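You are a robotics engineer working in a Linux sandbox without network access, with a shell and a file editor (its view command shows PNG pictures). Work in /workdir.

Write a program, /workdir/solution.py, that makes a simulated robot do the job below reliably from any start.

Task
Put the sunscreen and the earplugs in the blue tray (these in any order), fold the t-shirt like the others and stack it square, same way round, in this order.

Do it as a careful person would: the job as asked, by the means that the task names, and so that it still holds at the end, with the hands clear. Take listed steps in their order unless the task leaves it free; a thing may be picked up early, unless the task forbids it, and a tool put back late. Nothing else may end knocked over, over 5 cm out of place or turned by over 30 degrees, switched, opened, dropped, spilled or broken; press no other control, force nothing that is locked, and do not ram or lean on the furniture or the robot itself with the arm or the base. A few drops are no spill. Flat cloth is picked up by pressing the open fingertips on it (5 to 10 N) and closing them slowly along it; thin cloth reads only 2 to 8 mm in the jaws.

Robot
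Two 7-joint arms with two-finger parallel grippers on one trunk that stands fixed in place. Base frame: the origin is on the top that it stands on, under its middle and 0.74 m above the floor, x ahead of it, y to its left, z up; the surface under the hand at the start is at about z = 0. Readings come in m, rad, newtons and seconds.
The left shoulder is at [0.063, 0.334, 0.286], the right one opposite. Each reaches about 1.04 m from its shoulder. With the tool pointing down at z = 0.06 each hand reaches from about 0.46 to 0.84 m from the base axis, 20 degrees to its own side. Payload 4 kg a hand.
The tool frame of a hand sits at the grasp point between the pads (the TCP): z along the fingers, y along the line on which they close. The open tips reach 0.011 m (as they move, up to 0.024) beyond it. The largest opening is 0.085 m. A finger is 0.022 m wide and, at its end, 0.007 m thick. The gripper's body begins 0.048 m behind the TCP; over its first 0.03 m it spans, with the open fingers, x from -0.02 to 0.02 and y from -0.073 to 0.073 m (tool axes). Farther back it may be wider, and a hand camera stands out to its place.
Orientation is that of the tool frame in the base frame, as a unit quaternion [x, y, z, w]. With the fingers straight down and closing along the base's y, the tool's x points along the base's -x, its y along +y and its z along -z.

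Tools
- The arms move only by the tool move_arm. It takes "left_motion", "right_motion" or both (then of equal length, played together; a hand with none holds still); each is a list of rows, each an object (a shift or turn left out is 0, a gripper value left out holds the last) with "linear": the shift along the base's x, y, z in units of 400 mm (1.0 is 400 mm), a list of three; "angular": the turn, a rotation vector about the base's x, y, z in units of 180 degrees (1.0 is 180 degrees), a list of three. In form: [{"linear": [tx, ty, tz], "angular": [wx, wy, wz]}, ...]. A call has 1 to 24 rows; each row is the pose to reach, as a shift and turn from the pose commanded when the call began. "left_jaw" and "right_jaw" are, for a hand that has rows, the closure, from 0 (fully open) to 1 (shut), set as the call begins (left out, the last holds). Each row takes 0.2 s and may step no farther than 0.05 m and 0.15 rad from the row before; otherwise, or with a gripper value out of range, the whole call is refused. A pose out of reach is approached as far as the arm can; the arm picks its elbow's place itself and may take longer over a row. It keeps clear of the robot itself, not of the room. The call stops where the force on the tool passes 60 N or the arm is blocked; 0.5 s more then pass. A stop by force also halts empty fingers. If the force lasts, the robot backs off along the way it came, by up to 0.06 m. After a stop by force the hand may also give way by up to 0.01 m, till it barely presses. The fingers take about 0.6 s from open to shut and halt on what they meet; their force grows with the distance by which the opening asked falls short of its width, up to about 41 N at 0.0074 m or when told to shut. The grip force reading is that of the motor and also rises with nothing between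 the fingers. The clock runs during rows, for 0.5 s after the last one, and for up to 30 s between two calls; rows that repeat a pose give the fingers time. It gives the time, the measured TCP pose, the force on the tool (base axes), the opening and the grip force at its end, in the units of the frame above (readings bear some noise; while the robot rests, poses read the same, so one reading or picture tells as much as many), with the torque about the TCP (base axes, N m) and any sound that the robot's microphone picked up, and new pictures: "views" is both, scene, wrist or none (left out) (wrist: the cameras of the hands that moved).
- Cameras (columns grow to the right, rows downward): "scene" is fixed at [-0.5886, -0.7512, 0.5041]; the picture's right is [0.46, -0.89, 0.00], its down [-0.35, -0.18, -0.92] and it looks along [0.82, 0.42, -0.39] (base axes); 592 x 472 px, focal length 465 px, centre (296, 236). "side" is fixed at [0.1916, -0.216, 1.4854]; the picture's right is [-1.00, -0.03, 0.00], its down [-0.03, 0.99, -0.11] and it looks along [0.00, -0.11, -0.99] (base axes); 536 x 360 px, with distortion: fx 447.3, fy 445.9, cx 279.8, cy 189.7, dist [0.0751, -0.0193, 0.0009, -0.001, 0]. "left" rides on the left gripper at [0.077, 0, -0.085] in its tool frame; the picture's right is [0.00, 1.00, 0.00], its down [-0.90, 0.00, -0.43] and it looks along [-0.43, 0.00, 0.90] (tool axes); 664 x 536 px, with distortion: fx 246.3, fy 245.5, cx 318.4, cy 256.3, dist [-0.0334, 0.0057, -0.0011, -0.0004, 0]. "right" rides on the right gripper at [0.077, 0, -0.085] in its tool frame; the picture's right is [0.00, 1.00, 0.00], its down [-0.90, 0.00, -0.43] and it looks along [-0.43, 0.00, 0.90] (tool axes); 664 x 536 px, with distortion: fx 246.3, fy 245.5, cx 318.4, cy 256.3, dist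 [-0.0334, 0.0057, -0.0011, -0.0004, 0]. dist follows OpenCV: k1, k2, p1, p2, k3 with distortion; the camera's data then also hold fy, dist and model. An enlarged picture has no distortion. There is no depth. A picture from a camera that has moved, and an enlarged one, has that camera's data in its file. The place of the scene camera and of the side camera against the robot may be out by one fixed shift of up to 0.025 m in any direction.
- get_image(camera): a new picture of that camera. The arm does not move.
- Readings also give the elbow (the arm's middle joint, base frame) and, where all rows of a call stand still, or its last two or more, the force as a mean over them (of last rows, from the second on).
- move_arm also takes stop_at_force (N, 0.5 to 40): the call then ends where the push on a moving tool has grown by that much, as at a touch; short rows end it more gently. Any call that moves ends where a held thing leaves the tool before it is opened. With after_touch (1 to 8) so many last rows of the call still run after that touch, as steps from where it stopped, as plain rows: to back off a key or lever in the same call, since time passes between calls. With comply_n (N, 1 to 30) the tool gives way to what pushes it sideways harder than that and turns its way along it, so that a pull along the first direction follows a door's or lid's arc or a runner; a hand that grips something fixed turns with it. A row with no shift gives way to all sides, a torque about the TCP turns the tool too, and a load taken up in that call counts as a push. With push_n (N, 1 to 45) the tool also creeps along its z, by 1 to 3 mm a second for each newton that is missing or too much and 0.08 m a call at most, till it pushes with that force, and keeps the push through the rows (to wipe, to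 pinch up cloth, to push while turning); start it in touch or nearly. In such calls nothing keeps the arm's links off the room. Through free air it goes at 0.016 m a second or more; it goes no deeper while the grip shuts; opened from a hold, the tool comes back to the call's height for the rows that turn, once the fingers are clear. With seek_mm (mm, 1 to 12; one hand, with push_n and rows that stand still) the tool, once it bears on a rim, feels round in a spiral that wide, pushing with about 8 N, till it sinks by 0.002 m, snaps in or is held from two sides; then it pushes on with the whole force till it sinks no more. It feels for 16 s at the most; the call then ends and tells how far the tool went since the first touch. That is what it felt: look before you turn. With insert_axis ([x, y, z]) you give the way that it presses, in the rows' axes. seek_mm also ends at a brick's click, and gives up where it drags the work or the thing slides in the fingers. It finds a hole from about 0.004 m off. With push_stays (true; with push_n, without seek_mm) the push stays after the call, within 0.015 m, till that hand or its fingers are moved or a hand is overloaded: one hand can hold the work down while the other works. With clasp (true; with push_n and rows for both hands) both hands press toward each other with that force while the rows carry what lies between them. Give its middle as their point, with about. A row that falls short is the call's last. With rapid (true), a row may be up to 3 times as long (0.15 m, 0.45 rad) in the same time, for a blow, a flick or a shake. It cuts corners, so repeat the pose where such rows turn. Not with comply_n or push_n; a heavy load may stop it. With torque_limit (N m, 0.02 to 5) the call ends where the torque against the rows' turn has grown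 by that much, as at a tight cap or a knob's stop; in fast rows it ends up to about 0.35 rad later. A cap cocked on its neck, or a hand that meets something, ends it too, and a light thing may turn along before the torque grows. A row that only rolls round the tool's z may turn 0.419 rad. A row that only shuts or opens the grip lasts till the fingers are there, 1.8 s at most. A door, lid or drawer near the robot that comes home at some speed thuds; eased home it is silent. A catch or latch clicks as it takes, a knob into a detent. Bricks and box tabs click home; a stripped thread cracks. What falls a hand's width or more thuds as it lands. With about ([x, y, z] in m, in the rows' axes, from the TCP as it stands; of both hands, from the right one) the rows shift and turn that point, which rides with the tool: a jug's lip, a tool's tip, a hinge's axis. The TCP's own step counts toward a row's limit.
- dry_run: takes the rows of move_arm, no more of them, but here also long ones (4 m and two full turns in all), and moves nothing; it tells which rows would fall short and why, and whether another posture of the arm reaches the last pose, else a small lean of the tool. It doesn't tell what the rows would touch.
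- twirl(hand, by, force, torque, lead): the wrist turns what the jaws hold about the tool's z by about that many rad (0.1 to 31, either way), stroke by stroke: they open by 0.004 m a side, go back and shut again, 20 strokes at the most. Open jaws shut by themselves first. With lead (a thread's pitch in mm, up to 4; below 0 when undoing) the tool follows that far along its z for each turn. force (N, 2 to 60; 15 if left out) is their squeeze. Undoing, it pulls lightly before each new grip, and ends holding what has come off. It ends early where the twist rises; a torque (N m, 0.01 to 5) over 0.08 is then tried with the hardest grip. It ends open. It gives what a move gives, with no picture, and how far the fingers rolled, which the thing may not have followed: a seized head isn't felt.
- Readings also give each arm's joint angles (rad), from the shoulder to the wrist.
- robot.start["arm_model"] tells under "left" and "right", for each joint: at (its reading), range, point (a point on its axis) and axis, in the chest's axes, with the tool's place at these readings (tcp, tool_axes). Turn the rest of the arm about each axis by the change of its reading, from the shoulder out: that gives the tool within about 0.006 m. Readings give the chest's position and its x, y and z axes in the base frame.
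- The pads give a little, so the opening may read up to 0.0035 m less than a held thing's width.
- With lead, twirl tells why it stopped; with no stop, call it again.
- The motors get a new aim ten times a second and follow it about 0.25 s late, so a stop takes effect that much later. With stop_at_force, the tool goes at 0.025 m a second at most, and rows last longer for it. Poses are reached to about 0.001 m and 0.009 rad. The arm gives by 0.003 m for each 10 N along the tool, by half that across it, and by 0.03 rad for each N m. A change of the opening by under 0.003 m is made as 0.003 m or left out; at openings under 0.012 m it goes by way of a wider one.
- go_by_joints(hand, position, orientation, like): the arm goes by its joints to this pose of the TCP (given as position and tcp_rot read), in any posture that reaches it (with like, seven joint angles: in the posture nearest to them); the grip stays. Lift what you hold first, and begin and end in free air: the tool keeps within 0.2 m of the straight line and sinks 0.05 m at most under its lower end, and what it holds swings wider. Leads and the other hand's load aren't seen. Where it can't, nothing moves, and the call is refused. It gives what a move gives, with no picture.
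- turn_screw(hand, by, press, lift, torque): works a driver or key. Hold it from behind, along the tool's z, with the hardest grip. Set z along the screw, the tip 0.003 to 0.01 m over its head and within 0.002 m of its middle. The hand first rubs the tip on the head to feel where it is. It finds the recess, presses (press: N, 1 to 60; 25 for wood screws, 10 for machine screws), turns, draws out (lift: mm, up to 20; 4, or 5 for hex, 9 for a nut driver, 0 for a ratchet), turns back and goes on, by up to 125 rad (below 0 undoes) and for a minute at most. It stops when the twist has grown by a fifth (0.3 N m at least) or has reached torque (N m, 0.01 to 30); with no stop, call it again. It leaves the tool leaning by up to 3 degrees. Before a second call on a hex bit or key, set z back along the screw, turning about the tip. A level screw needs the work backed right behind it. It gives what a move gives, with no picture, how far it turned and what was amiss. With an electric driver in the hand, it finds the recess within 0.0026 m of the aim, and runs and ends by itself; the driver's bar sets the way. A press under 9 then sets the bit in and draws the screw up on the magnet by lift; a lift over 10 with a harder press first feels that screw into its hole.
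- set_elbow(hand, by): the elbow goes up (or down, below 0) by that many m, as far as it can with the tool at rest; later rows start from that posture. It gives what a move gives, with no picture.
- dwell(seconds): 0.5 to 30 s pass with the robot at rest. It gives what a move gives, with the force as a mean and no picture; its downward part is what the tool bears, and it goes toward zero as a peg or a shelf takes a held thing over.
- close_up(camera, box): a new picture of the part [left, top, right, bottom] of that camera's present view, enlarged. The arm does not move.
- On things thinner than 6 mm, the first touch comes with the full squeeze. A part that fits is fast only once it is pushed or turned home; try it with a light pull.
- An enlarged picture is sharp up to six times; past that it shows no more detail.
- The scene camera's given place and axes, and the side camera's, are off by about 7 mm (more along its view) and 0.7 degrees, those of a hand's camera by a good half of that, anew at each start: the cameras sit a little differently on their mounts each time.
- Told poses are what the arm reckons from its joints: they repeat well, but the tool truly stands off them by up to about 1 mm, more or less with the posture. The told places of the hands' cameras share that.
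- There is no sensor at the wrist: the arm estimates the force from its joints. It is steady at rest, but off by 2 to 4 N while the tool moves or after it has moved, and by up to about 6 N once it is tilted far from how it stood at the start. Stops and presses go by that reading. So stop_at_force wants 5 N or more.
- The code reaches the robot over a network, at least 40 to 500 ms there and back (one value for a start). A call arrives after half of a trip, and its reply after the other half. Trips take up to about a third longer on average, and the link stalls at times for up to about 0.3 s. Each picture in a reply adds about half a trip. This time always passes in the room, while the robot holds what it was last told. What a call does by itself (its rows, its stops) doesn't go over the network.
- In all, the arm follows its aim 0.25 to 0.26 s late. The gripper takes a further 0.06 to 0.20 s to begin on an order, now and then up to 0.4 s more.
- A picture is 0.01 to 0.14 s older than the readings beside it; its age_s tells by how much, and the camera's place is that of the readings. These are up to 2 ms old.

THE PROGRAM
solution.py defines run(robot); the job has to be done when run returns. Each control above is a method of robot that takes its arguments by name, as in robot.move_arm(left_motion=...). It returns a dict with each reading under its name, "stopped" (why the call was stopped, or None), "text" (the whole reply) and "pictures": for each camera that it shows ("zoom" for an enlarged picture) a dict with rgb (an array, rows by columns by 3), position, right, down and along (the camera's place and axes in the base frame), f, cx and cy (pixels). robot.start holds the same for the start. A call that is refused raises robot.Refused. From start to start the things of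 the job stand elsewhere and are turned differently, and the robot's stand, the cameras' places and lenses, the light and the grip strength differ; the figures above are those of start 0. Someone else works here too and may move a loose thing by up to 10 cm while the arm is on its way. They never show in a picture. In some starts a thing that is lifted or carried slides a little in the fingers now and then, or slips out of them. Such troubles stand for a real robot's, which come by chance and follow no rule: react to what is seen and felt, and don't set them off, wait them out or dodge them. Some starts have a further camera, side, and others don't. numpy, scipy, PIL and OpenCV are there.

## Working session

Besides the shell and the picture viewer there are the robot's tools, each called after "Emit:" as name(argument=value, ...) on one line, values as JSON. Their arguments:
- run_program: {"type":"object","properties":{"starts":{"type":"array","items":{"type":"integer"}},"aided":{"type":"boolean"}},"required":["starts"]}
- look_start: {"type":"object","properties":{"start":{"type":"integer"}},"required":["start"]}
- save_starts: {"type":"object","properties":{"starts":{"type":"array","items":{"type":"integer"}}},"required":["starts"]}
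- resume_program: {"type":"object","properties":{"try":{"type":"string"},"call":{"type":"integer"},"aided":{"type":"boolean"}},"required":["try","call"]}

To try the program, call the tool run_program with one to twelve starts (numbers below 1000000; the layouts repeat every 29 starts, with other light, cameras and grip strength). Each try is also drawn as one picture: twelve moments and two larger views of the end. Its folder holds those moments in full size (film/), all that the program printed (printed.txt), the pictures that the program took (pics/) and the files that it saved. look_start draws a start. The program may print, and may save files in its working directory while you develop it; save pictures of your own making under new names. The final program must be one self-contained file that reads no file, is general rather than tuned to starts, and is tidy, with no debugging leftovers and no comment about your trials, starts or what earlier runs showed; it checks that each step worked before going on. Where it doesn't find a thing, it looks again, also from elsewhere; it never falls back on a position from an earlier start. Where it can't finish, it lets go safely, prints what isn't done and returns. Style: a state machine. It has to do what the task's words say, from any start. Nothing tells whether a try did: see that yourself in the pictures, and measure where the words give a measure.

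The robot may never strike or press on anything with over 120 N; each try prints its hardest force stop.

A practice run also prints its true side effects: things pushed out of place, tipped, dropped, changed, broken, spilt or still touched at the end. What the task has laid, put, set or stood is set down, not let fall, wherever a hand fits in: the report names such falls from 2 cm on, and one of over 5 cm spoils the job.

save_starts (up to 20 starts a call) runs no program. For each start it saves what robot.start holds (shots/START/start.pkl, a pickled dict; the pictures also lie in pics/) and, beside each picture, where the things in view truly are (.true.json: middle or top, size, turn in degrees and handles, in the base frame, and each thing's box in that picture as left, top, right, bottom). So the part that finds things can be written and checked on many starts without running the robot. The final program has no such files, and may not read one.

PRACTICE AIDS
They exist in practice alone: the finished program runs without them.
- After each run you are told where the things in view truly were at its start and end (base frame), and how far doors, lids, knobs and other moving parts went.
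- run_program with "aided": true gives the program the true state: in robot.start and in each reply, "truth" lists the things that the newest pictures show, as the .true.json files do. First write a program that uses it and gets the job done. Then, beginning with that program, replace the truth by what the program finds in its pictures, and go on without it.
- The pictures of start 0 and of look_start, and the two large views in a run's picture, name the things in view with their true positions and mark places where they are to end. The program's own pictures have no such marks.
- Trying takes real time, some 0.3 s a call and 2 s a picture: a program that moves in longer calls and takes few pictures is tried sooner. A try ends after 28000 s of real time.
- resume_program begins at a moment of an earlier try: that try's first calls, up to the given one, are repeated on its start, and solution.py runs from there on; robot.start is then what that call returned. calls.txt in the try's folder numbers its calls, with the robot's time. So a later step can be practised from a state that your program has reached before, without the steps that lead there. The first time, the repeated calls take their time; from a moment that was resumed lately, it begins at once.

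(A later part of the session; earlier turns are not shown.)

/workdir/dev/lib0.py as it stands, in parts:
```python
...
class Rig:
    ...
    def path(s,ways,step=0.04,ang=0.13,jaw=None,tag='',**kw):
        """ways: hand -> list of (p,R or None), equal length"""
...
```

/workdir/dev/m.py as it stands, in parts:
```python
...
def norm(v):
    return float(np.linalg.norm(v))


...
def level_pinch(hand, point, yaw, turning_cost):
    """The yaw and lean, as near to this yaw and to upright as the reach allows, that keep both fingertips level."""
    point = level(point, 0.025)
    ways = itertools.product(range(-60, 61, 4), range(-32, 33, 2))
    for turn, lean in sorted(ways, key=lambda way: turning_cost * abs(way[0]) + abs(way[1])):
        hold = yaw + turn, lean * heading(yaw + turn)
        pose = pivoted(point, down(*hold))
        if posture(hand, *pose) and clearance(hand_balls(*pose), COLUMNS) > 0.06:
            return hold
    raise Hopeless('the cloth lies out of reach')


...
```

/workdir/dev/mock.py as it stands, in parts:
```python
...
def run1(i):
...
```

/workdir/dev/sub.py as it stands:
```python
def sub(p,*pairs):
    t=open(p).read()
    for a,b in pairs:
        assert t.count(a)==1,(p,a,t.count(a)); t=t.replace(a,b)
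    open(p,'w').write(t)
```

```bash
cd /workdir/dev; cat src/b_see.py; cat build.py; cat mock.py; cat dbg.py; cat tq.py
```

```text
# ---------------------------------------------------------------- the things

@dataclass
class Kind:
    """A round thing: parts are (colour, from, to, radius at from, radius at to) along its axis."""
    name: str
    radius: float
    length: float
    parts: tuple


SUNSCREEN = Kind('sunscreen', 0.021, 0.112, (('white', 0, 0.016, 0.02, 0.02), ('label', 0.016, 0.066, 0.02, 0.02),
                                             ('white', 0.066, 0.088, 0.02, 0.018), ('cap', 0.092, 0.112, 0.0125, 0.0125)))
EARPLUGS = Kind('earplugs', 0.0255, 0.046, (('yellow', 0, 0.046, 0.021, 0.025),))


@dataclass
class Item:
    kind: Kind
    centre: np.ndarray
    axis: np.ndarray
    score: float = 0.0

    def stands(self):
        return self.axis[2] > 0.5

    def height(self):
        """Of its centre over what it rests on."""
        return self.kind.length / 2 if self.stands() else self.kind.radius

    def capsule(self):
        half = self.axis * (self.kind.length - self.kind.radius) / 2
        return self.centre - half, self.centre + half, self.kind.radius + 0.003

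    def grip_point(self):
        return self.centre + Z * max(self.height() - 0.038, 0.009)

    def slack(self):
        """How far it can slide down in the fingers and still be held."""
        return self.centre[2] + self.height() - self.grip_point()[2] + 0.02


@dataclass
class Box:
    """A level box on the table; yaw is the azimuth of its length."""
    centre: np.ndarray
    yaw: float
    length: float
    width: float
    top: float

    def point(self, along, across, z=0.0):
        return level(self.centre, z) + heading(self.yaw) * along + heading(self.yaw + 90) * across

    def local(self, points):
        return (points[..., :2] - self.centre[:2]) @ np.c_[heading(self.yaw)[:2], heading(self.yaw + 90)[:2]]

    def room(self, points):
        """How far inside the outline the points lie."""
        return (vec(self.length, self.width) / 2 - np.abs(self.local(points))).min(-1)

    def rim(self):
        corners = [self.point(a * self.length / 2, b * self.width / 2, self.top - 0.003)
                   for a, b in ((1, 1), (1, -1), (-1, -1), (-1, 1))]
        return [(a, b, 0.005) for a, b in zip(corners, corners[1:] + corners[:1])]


# ---------------------------------------------------------------- seeing

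CELL = 0.002
GRID = np.stack(np.meshgrid(np.arange(-0.12, 0.78, CELL), np.arange(-1.05, 1.1, CELL), [0.0], indexing='ij'), -1)[:, :, 0]


def closed(mask, size):
    return cv2.morphologyEx(mask.astype(np.uint8), cv2.MORPH_CLOSE, np.ones((size, size), np.uint8)) > 0


class View:
    """A picture from a hand's camera, taken with the fingers open; mount corrects the camera's told pose."""

    def __init__(self, hand, picture, mount):
        self.hand, self.rgb = hand, np.ascontiguousarray(picture['rgb'])
        self.told = vec(*picture['position']), np.array([picture[k] for k in ('right', 'down', 'along')], float)
        self.focal = vec(picture['f'], picture.get('fy') or picture['f'])
        self.middle = vec(picture['cx'], picture['cy'])
        self.dist = np.zeros(5) if picture.get('dist') is None else vec(*picture['dist'])
        self.place(mount)
        rows, columns = np.indices(self.rgb.shape[:2])
        grasp_point = self.project(self.told[0] + vec(0, 0.0327, 0.11) @ self.told[1])
        x, y = np.abs(columns - grasp_point[0]) / self.focal[0], (rows - grasp_point[1]) / self.focal[1]
        self.free = (y < 0.72 * np.maximum(x - 0.46, 0) - 0.13) | ((x < 0.33) & (y < 0.38))
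        self.burnt = (self.rgb[..., 0] > 245) & (self.rgb[..., 1] > 225)
        hue, saturation, value = cv2.split(cv2.cvtColor(self.rgb.astype(np.float32) / 255, cv2.COLOR_RGB2HSV))
        warm = (hue < 70) & (value > 0.18)
        blue = (hue > 200) & (hue < 240) & (saturation > 0.33) & (value > 0.24)
        _, spots, stats, _ = cv2.connectedComponentsWithStats(blue.astype(np.uint8))
        self.masks = {'orange': ((hue < 33) | (hue > 350)) & (saturation > 0.46) & (value > 0.13),
                      'yellow': closed(warm & ((hue > 37) & (saturation > 0.6) | (hue > 48) & (saturation > 0.4)), 5),
                      'label': closed(warm & ((hue > 33) & (saturation > 0.52) | (hue > 44) & (saturation > 0.28)), 7),
                      'white': (saturation < 0.33) & (value > 0.22),
                      'blue': blue,
                      'cap': blue & (stats[spots, cv2.CC_STAT_AREA] < 2000)}

    def place(self, mount):
        position, axes = self.told
        self.position, self.axes = position + mount[:3] @ axes, Rot.from_rotvec(mount[3:]).as_matrix() @ axes

    def project(self, points):
        local = (points - self.position) @ self.axes.T
        x, y = np.moveaxis(local[..., :2] / np.maximum(local[..., 2:], 1e-3), -1, 0)
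        k1, k2, p1, p2, k3 = self.dist
        r2 = x * x + y * y
        gain = 1 + r2 * (k1 + r2 * (k2 + r2 * k3))
        bent = np.stack([x * gain + 2 * p1 * x * y + p2 * (r2 + 2 * x * x),
                         y * gain + p1 * (r2 + 2 * y * y) + 2 * p2 * x * y], -1)
        return np.where((r2 < 4)[..., None], bent * self.focal + self.middle, -1000).astype(np.float32)

    def on_plane(self, pixels, z):
        """Where the rays through the pixels meet the level z."""
        ideal = (np.asarray(pixels, float).reshape(-1, 1, 2) - self.middle) / self.focal
        rays = np.c_[cv2.undistortPoints(ideal, np.eye(3), self.dist)[:, 0], np.ones(len(ideal))] @ self.axes
        return self.position + rays * ((z - self.position[2]) / np.minimum(rays[:, 2:], -1e-3))

    def sample(self, image, points):
        return cv2.remap(image.astype(np.float32), self.project(points), None, cv2.INTER_LINEAR)

    def steepness(self, points):
        """The sine of the angle at which the camera sees the points; 0 where it doesn't."""
        rays = self.position - points
        return rays[..., 2] / np.linalg.norm(rays, axis=-1) * (self.sample(self.free, points) > 0.99)


def top_map(views, colour, z):
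    """Where the level z shows this colour, each cell taken from the view that sees it most steeply."""
    points = GRID + Z * z
    steepness = np.array([view.steepness(points) for view in views])
    shown = np.array([view.sample(view.masks[colour], points) > 0.5 for view in views])
    return np.take_along_axis(shown, steepness.argmax(0)[None], 0)[0] & (steepness.max(0) > 0.45)


def patches(mask, least_area):
    """The connected patches of a top map, largest first, as arrays of points."""
    _, labels, stats, _ = cv2.connectedComponentsWithStats(mask.astype(np.uint8), connectivity=4)
    areas = stats[1:, cv2.CC_STAT_AREA] * CELL ** 2
    return [GRID[labels == i + 1] for i in np.argsort(-areas) if areas[i] >= least_area]


def table_marks(view):
    """The fine pattern of the bare table from above, and where it can be used."""
    grey = view.sample(cv2.cvtColor(view.rgb, cv2.COLOR_RGB2GRAY), GRID)
    bare = (view.sample(view.masks['white'], GRID) > 0.9) & (view.steepness(GRID) > 0.65)
    pattern = cv2.GaussianBlur(grey, None, 1.0) - cv2.GaussianBlur(grey, None, 3.5)
    return pattern, cv2.erode(bare.astype(np.uint8), np.ones((23, 23), np.uint8))


def match_marks(first, second, half=9, search=9):
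    """Pairs of grid places at which two views show the same mark."""
    usable = first[1] & second[1]
    usable[:half + search + 1] = usable[-half - search - 1:] = 0
    usable[:, :half + search + 1] = usable[:, -half - search - 1:] = 0
    corners = cv2.goodFeaturesToTrack(first[0], 40, 0.01, 12, mask=usable, blockSize=7)
    pairs = []
    for column, row in [] if corners is None else corners[:, 0].astype(int):
        patch, window = (image[row - r:row + r + 1, column - r:column + r + 1]
                         for image, r in ((first[0], half), (second[0], half + search)))
        fit = cv2.matchTemplate(window, patch, cv2.TM_CCOEFF_NORMED)
        i, j = np.unravel_index(fit.argmax(), fit.shape)
        if fit[i, j] > 0.75 and 0 < min(i, j) and max(i, j) < 2 * search:
            peak = [(a - c) / (2 * (a - 2 * b + c) - 1e-9) for a, b, c in (fit[i - 1:i + 2, j], fit[i, j - 1:j + 2])]
            pairs.append((GRID[row, column], GRID[row, column] + CELL * vec(i - search + peak[0], j - search + peak[1], 0)))
    return np.array(pairs).reshape(-1, 2, 3)


def calibrate(views):
    """How each camera sits on its mount, from the marks on the table that several views show."""
    marks, ties = [table_marks(view) for view in views], []
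    for (i, a), (j, b) in itertools.combinations(enumerate(views), 2):
        pairs = match_marks(marks[i], marks[j])
        if len(pairs):
            ties.append((a, a.project(pairs[:, 0]), b, b.project(pairs[:, 1])))
    spread = np.tile([0.004] * 3 + [0.007] * 3, 2)

    def misfit(guess):
        for view in views:
            view.place((guess * spread).reshape(2, 6)[HANDS.index(view.hand)])
        gaps = [(a.on_plane(u, 0) - b.on_plane(v, 0))[:, :2].ravel() / 0.001 for a, u, b, v in ties]
        return np.concatenate(gaps + [guess])

    guess = np.zeros(12)
    for scale in (4.0, 1.5):
        guess = least_squares(misfit, guess, loss='cauchy', f_scale=scale, diff_step=1e-3).x
    rest = misfit(guess)  #D
    note('calibrate', len(rest) // 2, np.round(np.percentile(np.abs(rest), [50, 80]), 2), np.round(guess, 1))  #D
    misfit(guess)
    return dict(zip(HANDS, (guess * spread).reshape(2, 6)))


def silhouettes(view, item):
    """The picture's window round the item and, in it, where each of its colours should show; None if out of view."""
    first = unit(np.cross(item.axis, X if item.stands() else Z))
    angles = np.arange(12)[:, None] * np.pi / 6
    ring = np.cos(angles) * first + np.sin(angles) * np.cross(item.axis, first)
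    foot = item.centre - item.axis * item.kind.length / 2
    parts = sorted(item.kind.parts, key=lambda part: -norm(foot + item.axis * (part[1] + part[2]) / 2 - view.position))
    outlines = view.project(np.array([np.r_[foot + item.axis * a + ring * ra, foot + item.axis * b + ring * rb]
                                      for _, a, b, ra, rb in parts]))
    low, high = outlines.min((0, 1)), outlines.max((0, 1))
    if (low < 0).any() or (high > view.rgb.shape[1::-1]).any():
        return None
    margin = 0.25 * (high - low).min() + 2
    low, high = np.maximum(low - margin, 0).astype(int), (high + margin).astype(int)
    window = np.s_[low[1]:high[1], low[0]:high[0]]
    drawn, colours = np.zeros(view.free[window].shape, np.uint8), sorted({part[0] for part in parts})
    for part, outline in zip(parts, outlines):
        hull = np.round((cv2.convexHull(outline) - low) * 8).astype(np.int32)
        cv2.fillConvexPoly(drawn, hull, colours.index(part[0]) + 1, shift=3)
    return window, {colour: (drawn == k + 1) & view.free[window] for k, colour in enumerate(colours)}


def rated(item, views):
    """The item, scored from 0 to 1 by how well each of its colours suits the views, burnt-out pixels aside."""
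    counts = {part[0]: vec(8, 30) for part in item.kind.parts}
    for view in views:
        window, shapes = silhouettes(view, item) or (None, {})
        for colour, shape in shapes.items():
            stray = view.masks[colour][window] & view.free[window] & (colour != 'white')
            agreed = shape & view.masks['blue' if colour == 'cap' else colour][window]
            counts[colour] += agreed.sum(), (agreed | stray | shape & ~view.burnt[window]).sum()
    item.score = float(np.prod([a / b for a, b in counts.values()]) ** (1 / len(counts)))
    return item


def guesses(kind, view):
    """The item laid over each spot of its colours in the picture, standing and lying."""
    for colour, a, b, _, _ in kind.parts:
        if colour == 'white':
            continue
        _, _, stats, centres = cv2.connectedComponentsWithStats((view.masks[colour] & view.free).astype(np.uint8))
        for pixel in centres[1:][stats[1:, cv2.CC_STAT_AREA] > 30]:
            for axis in [Z] + [heading(turn) for turn in range(0, 360, 20 if kind.length > 0.08 else 60)]:
                item = Item(kind, np.zeros(3), axis)
                offset = axis * (a + b - kind.length) / 2
                item.centre = view.on_plane(pixel, item.height() + offset[2])[0] - offset
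                if GRID[0, 0, 0] < item.centre[0] < GRID[-1, 0, 0] and abs(item.centre[1]) < GRID[0, -1, 1]:
                    yield item


def refined(item, views):
    for step in (0.004, 0.002, 0.001):
        moves = [(s * step * d, 0) for s in (1, -1) for d in (X, Y, Z)[:2 + (len(views) > 1)]]
        moves += [] if item.stands() else [(0, 1500 * step), (0, -1500 * step)]
        for _ in range(8):
            near = [Item(item.kind, item.centre + shift, about_z(turn).apply(item.axis)) for shift, turn in moves]
            better = max((rated(each, views) for each in near if -0.001 < each.centre[2] - each.height() < 0.04),
                         key=lambda each: each.score)
            if better.score <= item.score + 0.002:
                break
            item = better
    return item


def find_item(kind, views, least, beside=None):
    """The pose of the item that suits the views best, away from the one beside; None if none scores the least."""
    found = [rated(item, views) for view in views for item in guesses(kind, view)
             if beside is None or clearance(np.r_[item.centre, 0][None], [beside.capsule()]) > 0.012]
    found.sort(key=lambda item: -item.score)
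    best = [refined(item, views) for stands in (True, False) for item in [i for i in found if i.stands() == stands][:2]]
    note('item', kind.name, [(np.round(i.centre, 3).tolist(), i.stands() or round(azimuth(i.axis)), round(i.score, 2)) for i in best])  #D
    return max((item for item in best if item.score > least), key=lambda item: item.score + 0.04 * item.stands(), default=None)


def box_round(points, top, toward):
    """The least rectangle round the points; its length runs about along toward."""
    centre, size, angle = cv2.minAreaRect(points[:, :2].astype(np.float32))
    quarter = max(range(4), key=lambda k: heading(angle + 90 * k) @ toward)
    return Box(level(centre), wrap(angle + 90 * quarter), size[quarter % 2] + CELL, size[1 - quarter % 2] + CELL, top)


def find_tray(views):
    """What is blue both at the table's level and at the rim's."""
    for points in patches(closed(top_map(views, 'blue', 0.0) & top_map(views, 'blue', 0.038), 9), 0.018):
        tray = box_round(points, 0.04, X)
        if tray.width > tray.length:
            tray = box_round(points, 0.04, Y)
        if 0.19 < tray.length < 0.26 and 0.14 < tray.width < 0.21:
            return tray
    return None


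def corners_of(points, tolerance):
    """The sides of the points' convex outline, as pairs of corners."""
    hull = cv2.approxPolyDP(cv2.convexHull(points[:, :2].astype(np.float32)), tolerance, True)[:, 0]
    return [(level(a), level(b)) for a, b in zip(hull, np.roll(hull, 1, axis=0))]


def find_collar(points, toward):
    """Midway between the collar's tips, at the end of the cloth that lies toward this side; None if they don't show."""
< truncated lines 300-306 >
...              found.append(middle)
    return min(found, key=lambda middle: abs(np.cross(toward, middle - points.mean(0))[2]), default=None)


def cloth_level(views, points):
    """The height at which the views agree on the pattern of the cloth at these points."""
    def discord(z):
        raised = points[None] + Z * z
        seen = np.array([view.steepness(raised)[0] > 0.6 for view in views])
        shown = np.array([view.sample(view.masks['orange'], raised)[0] for view in views])
        mean = (shown * seen).sum(0) / np.maximum(seen.sum(0), 1)
        return ((shown - mean) ** 2 * seen).sum() / max(np.maximum(seen.sum(0) - 1, 0).sum(), 1)
    return min(np.arange(0.006, 0.12, 0.002), key=discord)


def find_pile(views):
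    """The folded shirts: a box whose length runs from the collar to the fold."""
    for points in patches(top_map(views, 'orange', 0.03), 0.04):
        rough = box_round(points, 0.03, X)
        if 0.3 < rough.length < 0.45 and 0.22 < rough.width < 0.35:
            top = cloth_level(views, GRID[::3, ::3][rough.room(GRID[::3, ::3]) > 0.012])
            return folded_at(views, rough, top)
    return None


def cloth_at(views, rough, top):
    """The orange points of the folded cloth that lies about at rough, at this height."""
    near = [p for p in patches(top_map(views, 'orange', top), 0.0002) if rough.room(p.mean(0)) > -0.01]
    return np.concatenate(near + [np.empty((0, 3))])


def folded_at(views, rough, top):
    points = cloth_at(views, rough, top)
    return box_round(points, top, heading(rough.yaw)) if len(points) else None


def overhang(view, pile, side):
    """How far cloth hangs over this side of the pile, and where along it."""
    along, across = pile.local(cloth_at([view], pile, pile.top + 0.006)).T
    beyond = side * across - pile.width / 2
    most = beyond.max(initial=-1)
    return most, along[beyond > most - 0.006].mean() if len(along) else 0.0


def pattern_on(view, box, margin):
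    """Where the box's top and a margin round it show orange; the rows follow its length."""
    counts = [round((size / 2 + margin) / CELL) for size in (box.length, box.width)]
    along, across = (np.arange(-n, n + 1) * CELL for n in counts)
    return view.sample(view.masks['orange'], box.point(along[:, None, None], across[None, :, None], box.top))


def track(view, pattern, expected):
    """The box near the one expected whose top shows the pattern; None if there is none."""
    fits = []
    for yaw in expected.yaw + np.arange(-25, 25.1, 0.5):
        guess = replace(expected, yaw=yaw)
        misfit = cv2.matchTemplate(pattern_on(view, guess, 0.12), pattern, cv2.TM_SQDIFF) / pattern.size
        shift = vec(*np.unravel_index(misfit.argmin(), misfit.shape)) - (vec(*misfit.shape) - 1) / 2
        fits.append((misfit.min(), replace(guess, centre=guess.point(*shift * CELL))))
    misfit, box = min(fits, key=lambda fit: fit[0])
    note('track', round(float(misfit), 3), np.round(box.centre, 3), round(box.yaw, 1))  #D
    return box if misfit < 0.25 else None


def loose_cloth(views, pile):
    """The orange points of the largest piece of cloth beside the pile."""
    orange = top_map(views, 'orange', 0.002) & (pile.room(GRID) < -0.025)
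    _, pieces = cv2.connectedComponents(closed(orange, 45).astype(np.uint8))
    largest = np.bincount(pieces[orange], minlength=1).argmax()
    return np.concatenate(patches(orange & (pieces == largest), 0.0015) + [np.empty((0, 3))])


@dataclass
class Shirt:
    """A spread shirt: its right hem corner, the middle of its collar's tips, its own axes and all its points."""
    corner: np.ndarray
    collar: np.ndarray
    across: np.ndarray
    hemward: np.ndarray
    points: np.ndarray

    def inside_edge(self, station, outward, inset):
        """The point at inset from the cloth's edge that lies outward of the station."""
        offsets = self.points - station
        return station + outward * ((offsets[np.abs(offsets @ self.across) < 0.008] @ outward).max() - inset)


def find_shirt(views, pile):
    """The shirt as it lies with its hem away from the robot; None if it doesn't show so."""
    points = loose_cloth(views, pile)
    if len(points) * CELL ** 2 < 0.1:
        return None
    ends = max(corners_of(points, 0.025), key=lambda e: abs(e[0][1] - e[1][1]) + 2 * min(e[0][0], e[1][0]))
    right, left = sorted(ends, key=lambda p: p[1])
    across = unit(left - right)
    hemward = np.cross(across, Z)
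    corner = points[np.argmax(points @ (hemward - across) - 9 * ((points - right) @ hemward < -0.03))]
    collar = find_collar(points, -hemward)
    if collar is None or not 0.38 < norm(left - right) < 0.58:
        return None
    return Shirt(corner, collar, across, hemward, points)


@dataclass
class Strip:
    """The shirt with its sides folded under: where its middle line meets the collar's tips, its way and size."""
    collar: np.ndarray
    hemward: np.ndarray
    length: float
    width: float


def find_strip(views, pile, hemward):
    """The strip as it lies with its hem about this way; None if the cloth is no strip."""
    points = loose_cloth(views, pile)
    if len(points) * CELL ** 2 < 0.06:
        return None
    box = box_round(points, 0.0, hemward)
    along, across = box.local(points).T
    slices = [(s, across[np.abs(along - s) < 0.005]) for s in np.arange(-0.5, 0.5, 0.01)]
    slices = np.array([(s, (cut.min() + cut.max()) / 2, np.ptp(cut)) for s, cut in slices if len(cut) > 100])
    if len(slices) < 25 or box.width > 0.38:
        return None
    width = np.percentile(slices[:, 2], 75)
    stations, middles, _ = slices[slices[:, 2] > 0.88 * width].T
    weights = [1 / np.sqrt((np.abs(stations - s) < 0.1).sum()) for s in stations]
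    slope, offset = np.polyfit(stations, middles, 1, w=weights) if np.ptp(stations) > 0.3 else (0.0, 0.0)
    tips = find_collar(points, -heading(box.yaw))
    note('strip', box, 'edges', round(slope, 3), round(offset, 3), 'tips', None if tips is None else box.local(tips))  #D
    note('slices', [(round(a * 100), round(b * 1000), round(c * 1000)) for a, b, c in slices[slices[:, 2] > 0.88 * width].tolist()])  #D
    start = -box.length / 2 if tips is None else box.local(tips)[0]
    return Strip(box.point(start, offset + slope * start), heading(box.yaw + np.degrees(slope)), box.length / 2 - start, width)
import sys,re
# usage: build.py dev|final out parts...
mode,out=sys.argv[1:3]; t=''.join(open(f'/workdir/dev/src/{p}.py').read() for p in sys.argv[3:])
if mode=='final': t=''.join(l for l in t.splitlines(True) if not l.rstrip().endswith('#D'))
else: t=t.replace('import itertools\n',"import itertools\nimport sys; sys.path.insert(0,'/workdir/dev')\nfrom dbg import *\n",1)
open(out,'w').write(t)
import sys; sys.path.insert(0,'/workdir/dev')
import m, cam; from m import *
m.note=m.trace=lambda *a: None; m.print=lambda *a: None
class R:
    class Refused(Exception): pass
    start={h+k:v for h in HANDS for k,v in (('_position',[0.45,0.4*SIDE[h],0.42]),('_tcp_rot',[1,0,0,0]),('_opening',0.085),('_contact_force',[0,0,0]))}
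class MR(Rig):
    def __init__(s): s.robot=R; s.aim={h:reach(h,vec(0.45,0.4*SIDE[h],0.42),180) for h in HANDS}; s.o=dict.fromkeys(HANDS,0.085); s.worst={}; s.reply={'stopped':None,'text':''}; s.n=0; s.phase=''; s.q={}
    def pose(s,h): return s.aim[h]
    def opening(s,h): return max(s.o[h],0.005)
    def push(s,h): return 0
    def w(s,k,v):
        k=(s.phase,k)
        if k not in s.worst or v<s.worst[k][0]: s.worst[k]=(v,s.n)
    def check(s,jump=False):
        B={}
        for h in HANDS:
            p=posture(h,*s.aim[h])
            if p is None: s.w('reach '+h[0],-1); return
            for j in (1,3,4,5,6): s.w(f'{h[0]}q{j+1}',np.degrees(JOINT_LIMITS[j]-abs(p[0][j])))
            if not jump and h in s.q and np.abs(p[0]-s.q[h])[4:].max()>2: s.w('wrap '+h[0],-1)
            s.q[h]=p[0]; B[h]=np.r_[p[1],hand_balls(*s.aim[h],s.opening(h))]
            s.w('trunk',1000*clearance(B[h],TRUNK+[COLUMNS[i] for i in ((1,3) if h=='left' else (0,2))]))
        s.w('arms',1000*clearance(B['left'],[(b[:3],b[:3],b[3]) for b in B['right']]))
    def play(s,rows,opening=None,**o):
        s.o.update(opening or {}); s.n+=1
        for r in rows: s.aim.update(r); s.check()
        return True
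    def swing(s,h,pose,joints=None): s.aim[h]=pose; s.q.pop(h,None); return True
AL=float(__import__('os').environ.get('AL',-0.1))
def run1(i):
    T=cam.truth(i); j=Job.__new__(Job); j.rig=MR(); j.tries=Counter(); j.holding=set(); j.mounts=None
    sh=T['orange t-shirt']; c=np.array(sh['own_corners']); c[:,2]=0; ac=unit(c[1]-c[0]); hw=np.cross(ac,Z)
    ty=round(sh['centre'][1]-0.46,2); ty=min((-0.33,-0.43,-0.68,-0.73,-0.78),key=lambda y:abs(y-ty)); ty=T.get('blue tray',{}).get('centre',[0,ty])[1]
    j.tray=Box(vec(0.44,ty,0),0,0.22,0.17,0.04); P=T.get('folded orange t-shirt')
    j.pile=Box(level(P['centre']),P['yaw']-90,0.356,0.286,0.034) if P else Box(vec(0.41,ty+1.04,0),(-11,11)[i%2],0.356,0.286,0.034)
    class Sh(Shirt):
        def inside_edge(s,st,out,ins): return st-out*ins if out@hw>0 else st+hw*(0.02+ins)
    j.spread_shirt=lambda: Sh(c[0],level(sh['neck'])-hw*0.017,ac,hw,None)
    j.view=lambda h: None; m.keep=lambda *a: None
    j.rig.phase='Z'; j.fold_sides()
    def ms(settle):
        mid=j.strip.collar+j.strip.hemward*0.35; j.look(settle,left=mid+Y*0.2,right=mid-Y*0.2); return j.strip
    j.measure_strip=ms; ms(False); j.rig.phase='P'
    j.pile_home=j.pile; j.locate_pile=lambda: j.look(left=j.pile.centre) and j.pile; j.fetch_pile()
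    j.rig.phase='S'; j.stack(); j.rig.phase='P'; j.rig.phase='T'; m.overhang=lambda *a:(0.02,AL); j.tuck_sides(); j.rig.phase='P'; j.return_pile()
    return ty,j
if __name__=='__main__':
    m.__dict__.update(eval(sys.argv[1]) if len(sys.argv)>1 else {})
    for i in (map(int,sys.argv[2:]) if len(sys.argv)>2 else range(29)):
        notes=[]; m.note=lambda *a: notes.append(a)
        try: ty,j=run1(i)
        except Trouble as e: print(i,e); continue
        H=[n[0] for n in notes if isinstance(n[0],dict)][0]; F=[n[3] for n in notes if n[0]=='middle'][0]
        print(i,ty,' '.join(f'{h[0]:.0f}/{norm(h[1]):.0f}' for h in (*H.values(),F)),'|',' '.join(f'{k[0]}:{k[1]}={v[0]:.0f}@{v[1]}' for k,v in j.rig.worst.items() if v[0]<(30 if k[1] in('arms','trunk') else 9)))
import time, os, numpy as np, pickle
class S: f=None; t0=time.time(); n=0; truth={}; tag=''
def note(*a):
    if S.f is None: S.f=open('log.txt','w')
    print('     ',*[str(x).replace('\n',' / ') if not isinstance(x,np.ndarray) else np.round(x,4).tolist() for x in a],file=S.f,flush=True)
def saw(r):
    S.n+=1
    t=r.get('truth')
    if isinstance(t,dict): t=t.get('things',t)
    for x in t or []:
        if 'centre' in x:
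            k=x['name']
            S.truth[k]=x
def trace(g):
    r=g.reply; saw(r)
    if S.f is None: S.f=open('log.txt','w')
    print(f"[{S.n-1} t={r['t']:.1f} w={time.time()-S.t0:.0f}]",*(f"| {h[0]} {np.round(r[h+'_position'],3).tolist()} F{np.round(r[h+'_contact_force'],1).tolist()} o{r[h+'_opening']*1000:.1f} g{r[h+'_gripper_force']:.0f}" for h in ('left','right')), r['stopped'] or '',*[l for l in r['text'].split('\n') if not l.startswith(('t:','left_','right_','chest','left joints','right joints','pictures','truth'))],flush=True,file=S.f)
def variant(name):
    for i in range(100):
        try: os.close(os.open(f'/workdir/dev/lock_{name}_{i}',os.O_CREAT|os.O_EXCL)); print('variant',i,'wall',time.strftime('%H:%M:%S')); return i
        except FileExistsError: pass
def keep(job,view,top):
    import cv2
    p=job.pile
    if view is None: view=job.view('left')
    c=view.project(np.array([p.point(a*0.24,b*0.2,top) for a in (1,-1) for b in (1,-1)]))
    lo,hi=np.maximum(c.min(0),0),np.minimum(c.max(0),(663,535))
    r=job.rig.robot.close_up(camera='left',box=[int(lo[0]),int(lo[1]),int(hi[0]),int(hi[1])]); saw(r)
    S.k=getattr(S,'k',0)+1
    pickle.dump(dict(pic=r['pictures']['zoom'],mount=job.mounts['left'],pile=(p.centre,p.yaw,p.length,p.width,p.top),top=top,truth=r.get('truth'),all=S.truth),open(f'stack{S.k}.pkl','wb'))
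def variants(job,V):
    if getattr(S,'v',None) is not None: return
    import var; S.v=var.choose(job,V)
def side_view(job,pose,back):
    g=job.rig
    try:
        up=(pose[0]+np.array([0,0,0.15]),pose[1])
        if g.swing('right',up) and g.move({'right':pose},opening={'right':0.0853}):
            r=g.robot.close_up(camera='right',box=[120,130,520,330]); saw(r)
            import cv2; cv2.imwrite(f'side{S.k}.png',r['pictures']['zoom']['rgb'][::-1,::-1,::-1].copy())
            g.move({'right':up})
        g.swing('right',back)
    except Exception as e: note('side view',repr(e))

def hanging(job):
    g=job.rig; out={}
    if not hasattr(g.robot,'get_image'): return
    for h in ('left','right'):
        out[h]=g.picture(h); out[h+'_pose']=(g.pose(h)[0],g.pose(h)[1].as_quat())
    out['scene']=g.picture('scene'); out['mounts']=job.mounts; p=job.pile; out['pile']=(p.centre,p.yaw,p.length,p.width,p.top)
    pickle.dump(out,open('hang.pkl','wb'))
import sys,glob,pickle,re,os; sys.path.insert(0,'/workdir/dev')
import m; from m import *; from mont import mont
# usage: tq.py run cols res : the stack after tucking, with true corners in the top pile shirt's frame
run,cols,res=sys.argv[1],int(sys.argv[2]),float(sys.argv[3]); ims=[]
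for d in sorted(glob.glob(f'/workdir/runs/{run}_start*')):
    t=open(d+'/printed.txt').read(); f=d+('/stack2.pkl' if t.count('edges')>2 else '/stack1.pkl')
    if os.environ.get('LAST'): f=sorted(glob.glob(d+'/stack?.pkl'))[-1]
    if not os.path.exists(f): continue
    D=pickle.load(open(f,'rb')); v=View('left',D['pic'],D['mount']); p=Box(*D['pile'])
    a=np.arange(0.235,-0.235,-res); b=np.arange(0.19,-0.19,-res)
    im=cv2.remap(v.rgb[:,:,::-1].copy(),v.project(p.point(a[:,None,None],b[None,:,None],0.05)),None,cv2.INTER_LINEAR)
    px=lambda al,ac:(int((0.19-ac)/res),int((0.235-al)/res))
    for sa in (1,-1):
        for sb in (1,-1):
            c=px(sa*p.length/2,sb*p.width/2)
            cv2.line(im,c,px(sa*(p.length/2-0.03),sb*p.width/2),(0,255,0),1); cv2.line(im,c,px(sa*p.length/2,sb*(p.width/2-0.03)),(0,255,0),1)
    cv2.putText(im,d.split('start')[-1],(4,14),0,0.5,(0,255,0),1); ims.append(im)
    T=D['truth']; T=T.get('things',T) if isinstance(T,dict) else T
    if not T: continue
    s=[t for t in T if t['name']=='orange t-shirt'][0]; P=[t for t in T if t['name'].startswith('folded') and t['centre'][2]>0.02]
    if P: p=Box(vec(*P[0]['centre']),P[0]['yaw']-90,0.372,0.286,0)
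    C=np.array(s['corners']); C=np.round(np.c_[p.local(C),C[:,2]]*1000).astype(int); q=lambda sx,sy:C[np.argmax(C[:,0]*sx+C[:,1]*sy)].tolist()
    print(d[-3:],'shL',q(-1,1),'shR',q(-1,-1),'fL',q(1,1),'fR',q(1,-1),'top',s['top_z'],'neck',np.round(p.local(vec(*s['neck']))*1000),'' if P else 'est')
cv2.imwrite('/workdir/dev/o.png',mont(ims,cols))
```

```bash
cd /workdir/dev; cp -r src src_030; python build.py dev m.py a_base b_see c_plan d_job; python mock.py "{}" 2>&1 | cut -c1-200
```

```text
0 -0.73 182/0 220/20 180/12 | S:lq6=2@53 S:rq4=4@38
1 -0.33 185/0 195/0 180/0 | S:lq6=7@55 S:arms=17@56 S:reach r=-1@55 S:reach l=-1@59
2 -0.43 183/8 193/0 180/0 | S:lq6=7@55 S:arms=17@56 S:reach r=-1@55 S:reach l=-1@59
3 -0.33 185/0 195/0 180/0 | S:lq6=7@55 S:arms=17@56 S:reach r=-1@55 S:reach l=-1@59
4 -0.33 182/0 192/0 180/0 | S:lq6=7@55 S:arms=17@56 S:reach r=-1@55 S:reach l=-1@59
5 -0.33 187/0 197/0 180/0 | S:lq6=7@55 S:arms=17@56 S:reach r=-1@55 S:reach l=-1@59
6 -0.43 183/12 193/0 180/0 | S:lq6=7@55 S:arms=17@56 S:reach r=-1@55 S:reach l=-1@59
7 -0.68 185/0 195/20 180/4 | S:lq6=6@53 S:rq4=7@38 S:reach r=-1@56
8 -0.68 185/0 195/20 180/6 | S:lq6=7@53 S:rq4=6@38 S:arms=26@54
9 -0.73 185/0 219/20 180/10 | S:lq6=7@53 S:rq4=5@38
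10 -0.33 183/0 193/0 180/0 | S:lq6=7@55 S:arms=17@56 S:reach r=-1@55 S:reach l=-1@59
11 -0.73 185/0 207/20 180/8 | S:lq6=6@52 S:rq4=6@38 S:reach r=-1@56
12 -0.33 184/0 194/0 180/0 | S:lq6=7@55 S:arms=17@56 S:reach r=-1@55 S:reach l=-1@59
13 -0.33 184/0 194/0 180/0 | S:lq6=7@55 S:arms=17@56 S:reach r=-1@55 S:reach l=-1@59
14 -0.33 182/0 192/0 180/0 | S:lq6=7@55 S:arms=17@56 S:reach r=-1@55 S:reach l=-1@59
15 -0.33 183/0 193/0 180/0 | S:lq6=7@55 S:arms=17@56 S:reach r=-1@55 S:reach l=-1@59
16 -0.73 183/0 213/20 180/16 | S:lq6=1@53 S:rq4=3@38 T:lq4=7@67
17 -0.73 182/0 204/20 180/10 | S:lq6=7@53 S:rq4=5@38 S:reach r=-1@56
18 -0.33 184/0 194/0 180/0 | S:lq6=7@55 S:arms=17@56 S:reach r=-1@55 S:reach l=-1@59
19 -0.43 185/6 195/0 180/0 | P:lq6=7@18 S:lq6=7@55 S:arms=17@56 S:reach r=-1@55 S:reach l=-1@59
20 -0.33 187/0 197/0 180/0 | S:lq6=7@55 S:arms=17@56 S:reach r=-1@55 S:reach l=-1@59
21 -0.33 183/0 193/0 180/0 | S:lq6=7@55 S:arms=17@56 S:reach r=-1@55 S:reach l=-1@59
22 -0.33 186/0 196/0 180/0 | S:lq6=7@55 S:arms=17@56 S:reach r=-1@55 S:reach l=-1@59
23 -0.33 183/0 193/0 180/0 | S:lq6=7@55 S:arms=17@56 S:reach r=-1@55 S:reach l=-1@59
24 -0.33 184/0 194/0 180/0 | S:lq6=7@55 S:arms=17@56 S:reach r=-1@55 S:reach l=-1@59
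25 -0.78 185/0 223/20 180/32 | Z:lq6=7@17 S:lq6=-2@53 S:rq4=4@38 T:lq4=3@61
26 -0.68 185/0 195/20 180/6 | S:lq6=7@53 S:rq4=6@38 S:arms=26@54
27 -0.33 186/0 196/0 180/0 | S:lq6=7@55 S:arms=17@56 S:reach r=-1@55 S:reach l=-1@59
28 -0.33 182/0 192/0 180/0 | S:lq6=7@55 S:arms=17@56 S:reach r=-1@55 S:reach l=-1@59
```

```bash
cd /workdir/dev; cat sub.py; python - <<'E'
from sub import sub
sub('src/c_plan.py',
("""    for turn, lean in sorted(ways, key=lambda way: turning_cost * abs(way[0]) + abs(way[1])):
""","""    for turn, lean in sorted(ways, key=lambda way: turning_cost * abs(way[0]) + (way[0] / 20) ** 6 + abs(way[1])):
"""))
E
python build.py dev m.py a_base b_see c_plan d_job
python - <<'E'
import sys; sys.path.insert(0,'/workdir/dev')
import m, mock, copy
from m import *
for i in (0,7,8,9,11,16,17,25,26):
    out=[]
    orig=m.level_pinch
    def lp(h,p,y,c):
        r=orig(h,p,y,c); out.append((h[0],round(r[0]-y),round(norm(r[1])))); return r
    m.level_pinch=lp
    ty,j=mock.run1(i); m.level_pinch=orig
    print(i,out,' '.join(f'{k[0]}:{k[1]}={v[0]:.0f}@{v[1]}' for k,v in j.rig.worst.items() if v[0]<(30 if k[1] in('arms','trunk') else 9)))
E
grep -h "{'" /workdir/runs/030_start*/log.txt | grep array | cut -c1-220; cat /workdir/runs/030_start779/printed.txt
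```

```text
def sub(p,*pairs):
    t=open(p).read()
    for a,b in pairs:
        assert t.count(a)==1,(p,a,t.count(a)); t=t.replace(a,b)
    open(p,'w').write(t)
      Box(centre=array([ 0.44      , -0.73100001,  0.        ]), yaw=0.0, length=0.2219999988079071, width=0.17199995708465576, top=0.04) Box(centre=array([0.37099999, 0.30900002, 0.        ]), yaw=0.0, length=0.36000001
      Box(centre=array([ 0.44      , -0.73100001,  0.        ]), yaw=0.0, length=0.2219999988079071, width=0.17199995708465576, top=0.04) Box(centre=array([0.37099999, 0.30900002, 0.        ]), yaw=0.0, length=0.36000001
      Box(centre=array([ 0.44099998, -0.73100001,  0.        ]), yaw=0.0, length=0.22000002455711365, width=0.17199995708465576, top=0.04) Box(centre=array([0.37099999, 0.30900002, 0.        ]), yaw=0.0, length=0.3600000
      {'right': (180.0, array([-0.,  0.,  0.])), 'left': (214.0, array([-11.60652602,  -7.82870065,   0.        ]))}
      Box(centre=array([ 0.43999997, -0.73000002,  0.        ]), yaw=0.0, length=0.22199996900558472, width=0.1739999611377716, top=0.04) Box(centre=array([0.36853784, 0.3068499 , 0.        ]), yaw=np.float64(0.465803027
      Box(centre=array([ 0.44 , -0.329,  0.   ]), yaw=0.0, length=0.2219999988079071, width=0.16799999368190766, top=0.04) Box(centre=array([0.41112775, 0.73195922, 0.        ]), yaw=6.254034996032715, length=0.356044705
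      Box(centre=array([ 0.44099995, -0.32900003,  0.        ]), yaw=0.0, length=0.21999999475479126, width=0.16799996387958527, top=0.04) Box(centre=array([0.41112775, 0.73195922, 0.        ]), yaw=6.254034996032715, le
      Box(centre=array([ 0.44099998, -0.329     ,  0.        ]), yaw=0.0, length=0.22000002455711365, width=0.16799999368190766, top=0.04) Box(centre=array([0.41112775, 0.73195922, 0.        ]), yaw=6.254034996032715, le
      {'left': (182.71457908116312, array([-0., -0.,  0.])), 'right': (192.71457908116312, array([-0., -0.,  0.]))}
      Box(centre=array([ 0.44099995, -0.32900003,  0.        ]), yaw=0.0, length=0.21999999475479126, width=0.16799996387958527, top=0.04) Box(centre=array([0.41914624, 0.73606874, 0.        ]), yaw=np.float64(2.84020233
      Box(centre=array([ 0.43900001, -0.32699999,  0.        ]), yaw=0.0, length=0.21999996495246887, width=0.16799999368190766, top=0.04) Box(centre=array([0.40451351, 0.70340586, 0.        ]), yaw=2.960942029953003, le
      Box(centre=array([ 0.43999994, -0.32800001,  0.        ]), yaw=0.0, length=0.21799996089935303, width=0.16599995982646942, top=0.04) Box(centre=array([0.40451351, 0.70340586, 0.        ]), yaw=2.960942029953003, le
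      Box(centre=array([ 0.44      , -0.32800001,  0.        ]), yaw=0.0, length=0.21799999070167542, width=0.1659999896287918, top=0.04) Box(centre=array([0.40451351, 0.70340586, 0.        ]), yaw=2.960942029953003, len
      {'left': (179.75618550844416, array([-0.,  0.,  0.])), 'right': (189.75618550844416, array([-0., -0.,  0.]))}
      Box(centre=array([ 0.43999994, -0.32800001,  0.        ]), yaw=0.0, length=0.21799996089935303, width=0.16599995982646942, top=0.04) Box(centre=array([0.41198835, 0.70509383, 0.        ]), yaw=np.float64(-0.1335806
      Box(centre=array([ 0.44199997, -0.67999995,  0.        ]), yaw=0.0, length=0.2219999988079071, width=0.173999990940094, top=0.04) Box(centre=array([0.38455814, 0.36785901, 0.        ]), yaw=8.785294532775879, lengt
      Box(centre=array([ 0.44199997, -0.68099999,  0.        ]), yaw=0.0, length=0.2219999988079071, width=0.17199995708465576, top=0.04) Box(centre=array([0.38455814, 0.36785901, 0.        ]), yaw=8.785294532775879, len
      Box(centre=array([ 0.44099995, -0.68000001,  0.        ]), yaw=0.0, length=0.21999999475479126, width=0.1739999611377716, top=0.04) Box(centre=array([0.38455814, 0.36785901, 0.        ]), yaw=8.785294532775879, len
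      {'right': (182.92320155673326, array([-0., -0.,  0.])), 'left': (192.92320155673326, array([-0., -0.,  0.]))}
      Box(centre=array([ 0.44199994, -0.68000001,  0.        ]), yaw=0.0, length=0.22199996900558472, width=0.1739999611377716, top=0.04) Box(centre=array([0.38077459, 0.36696535, 0.        ]), yaw=np.float64(8.746181488
      Box(centre=array([ 0.44199997, -0.73100001,  0.        ]), yaw=0.0, length=0.2219999988079071, width=0.17600002479553223, top=0.04) Box(centre=array([0.37967956, 0.32708839, 0.        ]), yaw=3.0127882957458496, le
      Box(centre=array([ 0.44199994, -0.73200005,  0.        ]), yaw=0.0, length=0.22199996900558472, width=0.1739999611377716, top=0.04) Box(centre=array([0.37967956, 0.32708839, 0.        ]), yaw=3.0127882957458496, le
      Box(centre=array([ 0.44199994, -0.73200005,  0.        ]), yaw=0.0, length=0.22199996900558472, width=0.1739999611377716, top=0.04) Box(centre=array([0.37967956, 0.32708839, 0.        ]), yaw=3.0127882957458496, le
      Box(centre=array([ 0.44299999, -0.73100001,  0.        ]), yaw=0.0, length=0.21999999475479126, width=0.17600002479553223, top=0.04) Box(centre=array([0.37967956, 0.32708839, 0.        ]), yaw=3.0127882957458496, l
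      {'right': (182.66862899779733, array([-0., -0.,  0.])), 'left': (220.66862899779733, array([-12.13586023, -10.42693131,   0.        ]))}
      Box(centre=array([ 0.44299999, -0.73199999,  0.        ]), yaw=0.0, length=0.21999999475479126, width=0.173999990940094, top=0.04) Box(centre=array([0.37695533, 0.32401276, 0.        ]), yaw=np.float64(2.5261094570
      Box(centre=array([ 0.44299999, -0.329     ,  0.        ]), yaw=0.0, length=0.21999999475479126, width=0.16799999368190766, top=0.04) Box(centre=array([0.48333633, 0.70816272, 0.        ]), yaw=3.7826387882232666, l
      Box(centre=array([ 0.44299999, -0.32800001,  0.        ]), yaw=0.0, length=0.21999999475479126, width=0.1659999896287918, top=0.04) Box(centre=array([0.48333633, 0.70816272, 0.        ]), yaw=3.7826387882232666, le
      Box(centre=array([ 0.44199997, -0.329     ,  0.        ]), yaw=0.0, length=0.2219999988079071, width=0.16799999368190766, top=0.04) Box(centre=array([0.48333633, 0.70816272, 0.        ]), yaw=3.7826387882232666, le
      Box(centre=array([ 0.44299996, -0.32900003,  0.        ]), yaw=0.0, length=0.21999996495246887, width=0.16799996387958527, top=0.04) Box(centre=array([0.48333633, 0.70816272, 0.        ]), yaw=3.7826387882232666, l
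      {'left': (181.71346516158192, array([-0., -0.,  0.])), 'right': (191.71346516158192, array([-0., -0.,  0.]))}
      Box(centre=array([ 0.44299999, -0.32800001,  0.        ]), yaw=0.0, length=0.21999999475479126, width=0.1659999896287918, top=0.04) Box(centre=array([0.48080508, 0.71029084, 0.        ]), yaw=np.float64(2.969750881
      Box(centre=array([ 0.43900001, -0.329     ,  0.        ]), yaw=0.0, length=0.22400000286102295, width=0.17200000178813935, top=0.04) Box(centre=array([0.43099999, 0.727     , 0.        ]), yaw=0.0, length=0.3519999
      Box(centre=array([ 0.43999997, -0.33000001,  0.        ]), yaw=0.0, length=0.22199996900558472, width=0.1739999760389328, top=0.04) Box(centre=array([0.43099999, 0.727     , 0.        ]), yaw=0.0, length=0.35199999
      Box(centre=array([ 0.43999997, -0.33000001,  0.        ]), yaw=0.0, length=0.22199996900558472, width=0.1739999760389328, top=0.04) Box(centre=array([0.43099999, 0.727     , 0.        ]), yaw=0.0, length=0.35199999
      {'left': (179.75410003768908, array([-0.,  0.,  0.])), 'right': (189.75410003768908, array([-0., -0.,  0.]))}
      Box(centre=array([ 0.43900001, -0.331     ,  0.        ]), yaw=0.0, length=0.22400000286102295, width=0.17200000178813935, top=0.04) Box(centre=array([0.43877697, 0.72548214, 0.        ]), yaw=np.float64(-3.0), len
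      Box(centre=array([ 0.43799999, -0.73100001,  0.        ]), yaw=0.0, length=0.22199996900558472, width=0.17600002479553223, top=0.04) Box(centre=array([0.3641547 , 0.30006078, 0.        ]), yaw=3.0127880573272705, l
      Box(centre=array([ 0.43799999, -0.73100001,  0.        ]), yaw=0.0, length=0.22199996900558472, width=0.17600002479553223, top=0.04) Box(centre=array([0.3641547 , 0.30006078, 0.        ]), yaw=3.0127880573272705, l
      Box(centre=array([ 0.43799999, -0.73100001,  0.        ]), yaw=0.0, length=0.22199996900558472, width=0.17600002479553223, top=0.04) Box(centre=array([0.3641547 , 0.30006078, 0.        ]), yaw=3.0127880573272705, l
      {'right': (180.95883761872625, array([-0., -0.,  0.])), 'left': (214.95883761872625, array([-9.83476681, -6.87585353,  0.        ]))}
      Box(centre=array([ 0.43799999, -0.73199999,  0.        ]), yaw=0.0, length=0.22199996900558472, width=0.173999990940094, top=0.04) Box(centre=array([0.35977101, 0.29478747, 0.        ]), yaw=np.float64(1.6847124099
      Box(centre=array([ 0.44099998, -0.73100001,  0.        ]), yaw=0.0, length=0.22000002455711365, width=0.17199995708465576, top=0.04) Box(centre=array([0.45437017, 0.32503319, 0.        ]), yaw=-3.0127792358398438, 
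      Box(centre=array([ 0.44099995, -0.73100001,  0.        ]), yaw=0.0, length=0.21999999475479126, width=0.17199992728233338, top=0.04) Box(centre=array([0.45437017, 0.32503319, 0.        ]), yaw=-3.0127792358398438, 
      Box(centre=array([ 0.44099995, -0.73100001,  0.        ]), yaw=0.0, length=0.21999999475479126, width=0.17199992728233338, top=0.04) Box(centre=array([0.45437017, 0.32503319, 0.        ]), yaw=-3.0127792358398438, 
      {'right': (180.0, array([-0.,  0.,  0.])), 'left': (202.0, array([-5.56310313, -2.24763956,  0.        ]))}
      Box(centre=array([ 0.44099998, -0.73100001,  0.        ]), yaw=0.0, length=0.22000002455711365, width=0.17199995708465576, top=0.04) Box(centre=array([0.4544642 , 0.32281774, 0.        ]), yaw=np.float64(-3.0127487
      Box(centre=array([ 0.44099995, -0.32700002,  0.        ]), yaw=0.0, length=0.22399994325637818, width=0.17199997198581696, top=0.04) Box(centre=array([0.38049123, 0.72795248, 0.        ]), yaw=-2.353302001953125, l
      Box(centre=array([ 0.44199997, -0.32699999,  0.        ]), yaw=0.0, length=0.2219999988079071, width=0.17200000178813935, top=0.04) Box(centre=array([0.38049123, 0.72795248, 0.        ]), yaw=-2.353302001953125, le
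      Box(centre=array([ 0.44199994, -0.32700002,  0.        ]), yaw=0.0, length=0.22199996900558472, width=0.17199997198581696, top=0.04) Box(centre=array([0.38049123, 0.72795248, 0.        ]), yaw=-2.353302001953125, l
      {'left': (185.54299263713085, array([-0., -0.,  0.])), 'right': (195.54299263713085, array([-0., -0.,  0.]))}
      Box(centre=array([ 0.44199994, -0.32800001,  0.        ]), yaw=0.0, length=0.22199996900558472, width=0.1699999679327011, top=0.04) Box(centre=array([0.37730604, 0.73286462, 0.        ]), yaw=np.float64(-0.11353302
      Box(centre=array([ 0.389     , -0.78299999,  0.        ]), yaw=0.0, length=0.21999999475479126, width=0.17199995708465576, top=0.04) Box(centre=array([0.34626722, 0.24357563, 0.        ]), yaw=5.630681037902832, le
      Box(centre=array([ 0.389     , -0.78600001,  0.        ]), yaw=0.0, length=0.21999999475479126, width=0.17799999904632569, top=0.04) Box(centre=array([0.34626722, 0.24357563, 0.        ]), yaw=5.630681037902832, le
      Box(centre=array([ 0.389     , -0.78600001,  0.        ]), yaw=0.0, length=0.21999999475479126, width=0.17799999904632569, top=0.04) Box(centre=array([0.34626722, 0.24357563, 0.        ]), yaw=5.630681037902832, le
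      Box(centre=array([ 0.38999999, -0.78600001,  0.        ]), yaw=0.0, length=0.2219999988079071, width=0.17799999904632569, top=0.04) Box(centre=array([0.34626722, 0.24357563, 0.        ]), yaw=5.630681037902832, len
      {'right': (182.66863646986525, array([-0., -0.,  0.])), 'left': (228.66863646986525, array([-13.20825617, -15.01805476,   0.        ]))}
      Box(centre=array([ 0.38999999, -0.78600001,  0.        ]), yaw=0.0, length=0.2219999988079071, width=0.17799999904632569, top=0.04) Box(centre=array([0.34399998, 0.23700002, 0.        ]), yaw=np.float64(5.194438934
      Box(centre=array([ 0.44099995, -0.32700002,  0.        ]), yaw=0.0, length=0.21999999475479126, width=0.16399995577335358, top=0.04) Box(centre=array([0.41746169, 0.70796859, 0.        ]), yaw=12.804268836975098, l
      Box(centre=array([ 0.44099998, -0.32800001,  0.        ]), yaw=0.0, length=0.21599998664855957, width=0.1659999896287918, top=0.04) Box(centre=array([0.41746169, 0.70796859, 0.        ]), yaw=12.804268836975098, le
      Box(centre=array([ 0.44099998, -0.32699999,  0.        ]), yaw=0.0, length=0.21599998664855957, width=0.16399998557567597, top=0.04) Box(centre=array([0.41746169, 0.70796859, 0.        ]), yaw=12.804268836975098, l
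      {'left': (183.9115724953986, array([-0., -0.,  0.])), 'right': (193.9115724953986, array([-0., -0.,  0.]))}
      Box(centre=array([ 0.442     , -0.32699999,  0.        ]), yaw=0.0, length=0.2180000205039978, width=0.16399998557567597, top=0.04) Box(centre=array([0.42538761, 0.71858528, 0.        ]), yaw=np.float64(10.12087154
missed earplugs False 0.0852
pinch left 7.4 3.6
pinch right 5.6 3.6
held [3.6, 3.6]
strip [0.688 0.262]
pinch left 9.5 7.2
pinch right 9.5 7.9
held [6.0, 7.9]
edges [  13 -142   15  -88]
edges [   8 -144    7  -87]
edges [   8 -144    7  -85]
stack (array([0.003, 0.034]), np.float64(-1.0)) [-0.005 -0.012  0.37   0.296  0.062]
Not done: the t-shirt is not square with the pile.
```

```bash
cd /workdir/dev; cat > tlp.py <<'E'
import sys; sys.path.insert(0,'/workdir/dev')
import m, mock
from m import norm
for i in (0,2,6,7,8,9,11,16,17,25,26):
    out=[]
    orig=m.level_pinch
    def lp(h,p,y,c):
        r=orig(h,p,y,c); out.append((h[0],round(r[0]-y),round(norm(r[1])))); return r
    m.level_pinch=lp
    ty,j=mock.run1(i); m.level_pinch=orig
    print(i,out,' '.join(f'{k[0]}:{k[1]}={v[0]:.0f}@{v[1]}' for k,v in j.rig.worst.items() if k[0]=='Z' and v[0]<(30 if k[1] in('arms','trunk') else 9)))
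E
python tlp.py; grep -h "hem " /workdir/runs/030_start779/log.txt | cut -c1-200
```

```text
0 [('r', 0, 0), ('l', 20, 18), ('l', 0, 12)] 
2 [('l', 0, 8), ('r', 0, 0), ('r', 0, 0)] 
6 [('l', 0, 12), ('r', 0, 0), ('r', 0, 0)] 
7 [('r', 0, 0), ('l', 0, 0), ('l', 0, 4)] 
8 [('r', 0, 0), ('l', 0, 6), ('l', 0, 6)] 
9 [('r', 0, 0), ('l', 24, 18), ('l', 0, 10)] 
11 [('r', 0, 0), ('l', 12, 8), ('l', 0, 8)] 
16 [('r', 0, 0), ('l', 20, 14), ('l', 0, 16)] 
17 [('r', 0, 0), ('l', 12, 6), ('l', 0, 10)] 
25 [('r', 0, 0), ('l', 24, 30), ('l', 0, 32)] Z:lq6=7@17
26 [('r', 0, 0), ('l', 0, 0), ('l', 0, 6)] 
      hem [0.5854, -0.4931, 0.0] shoulder [0.2102, -0.4307, 0.0]
```

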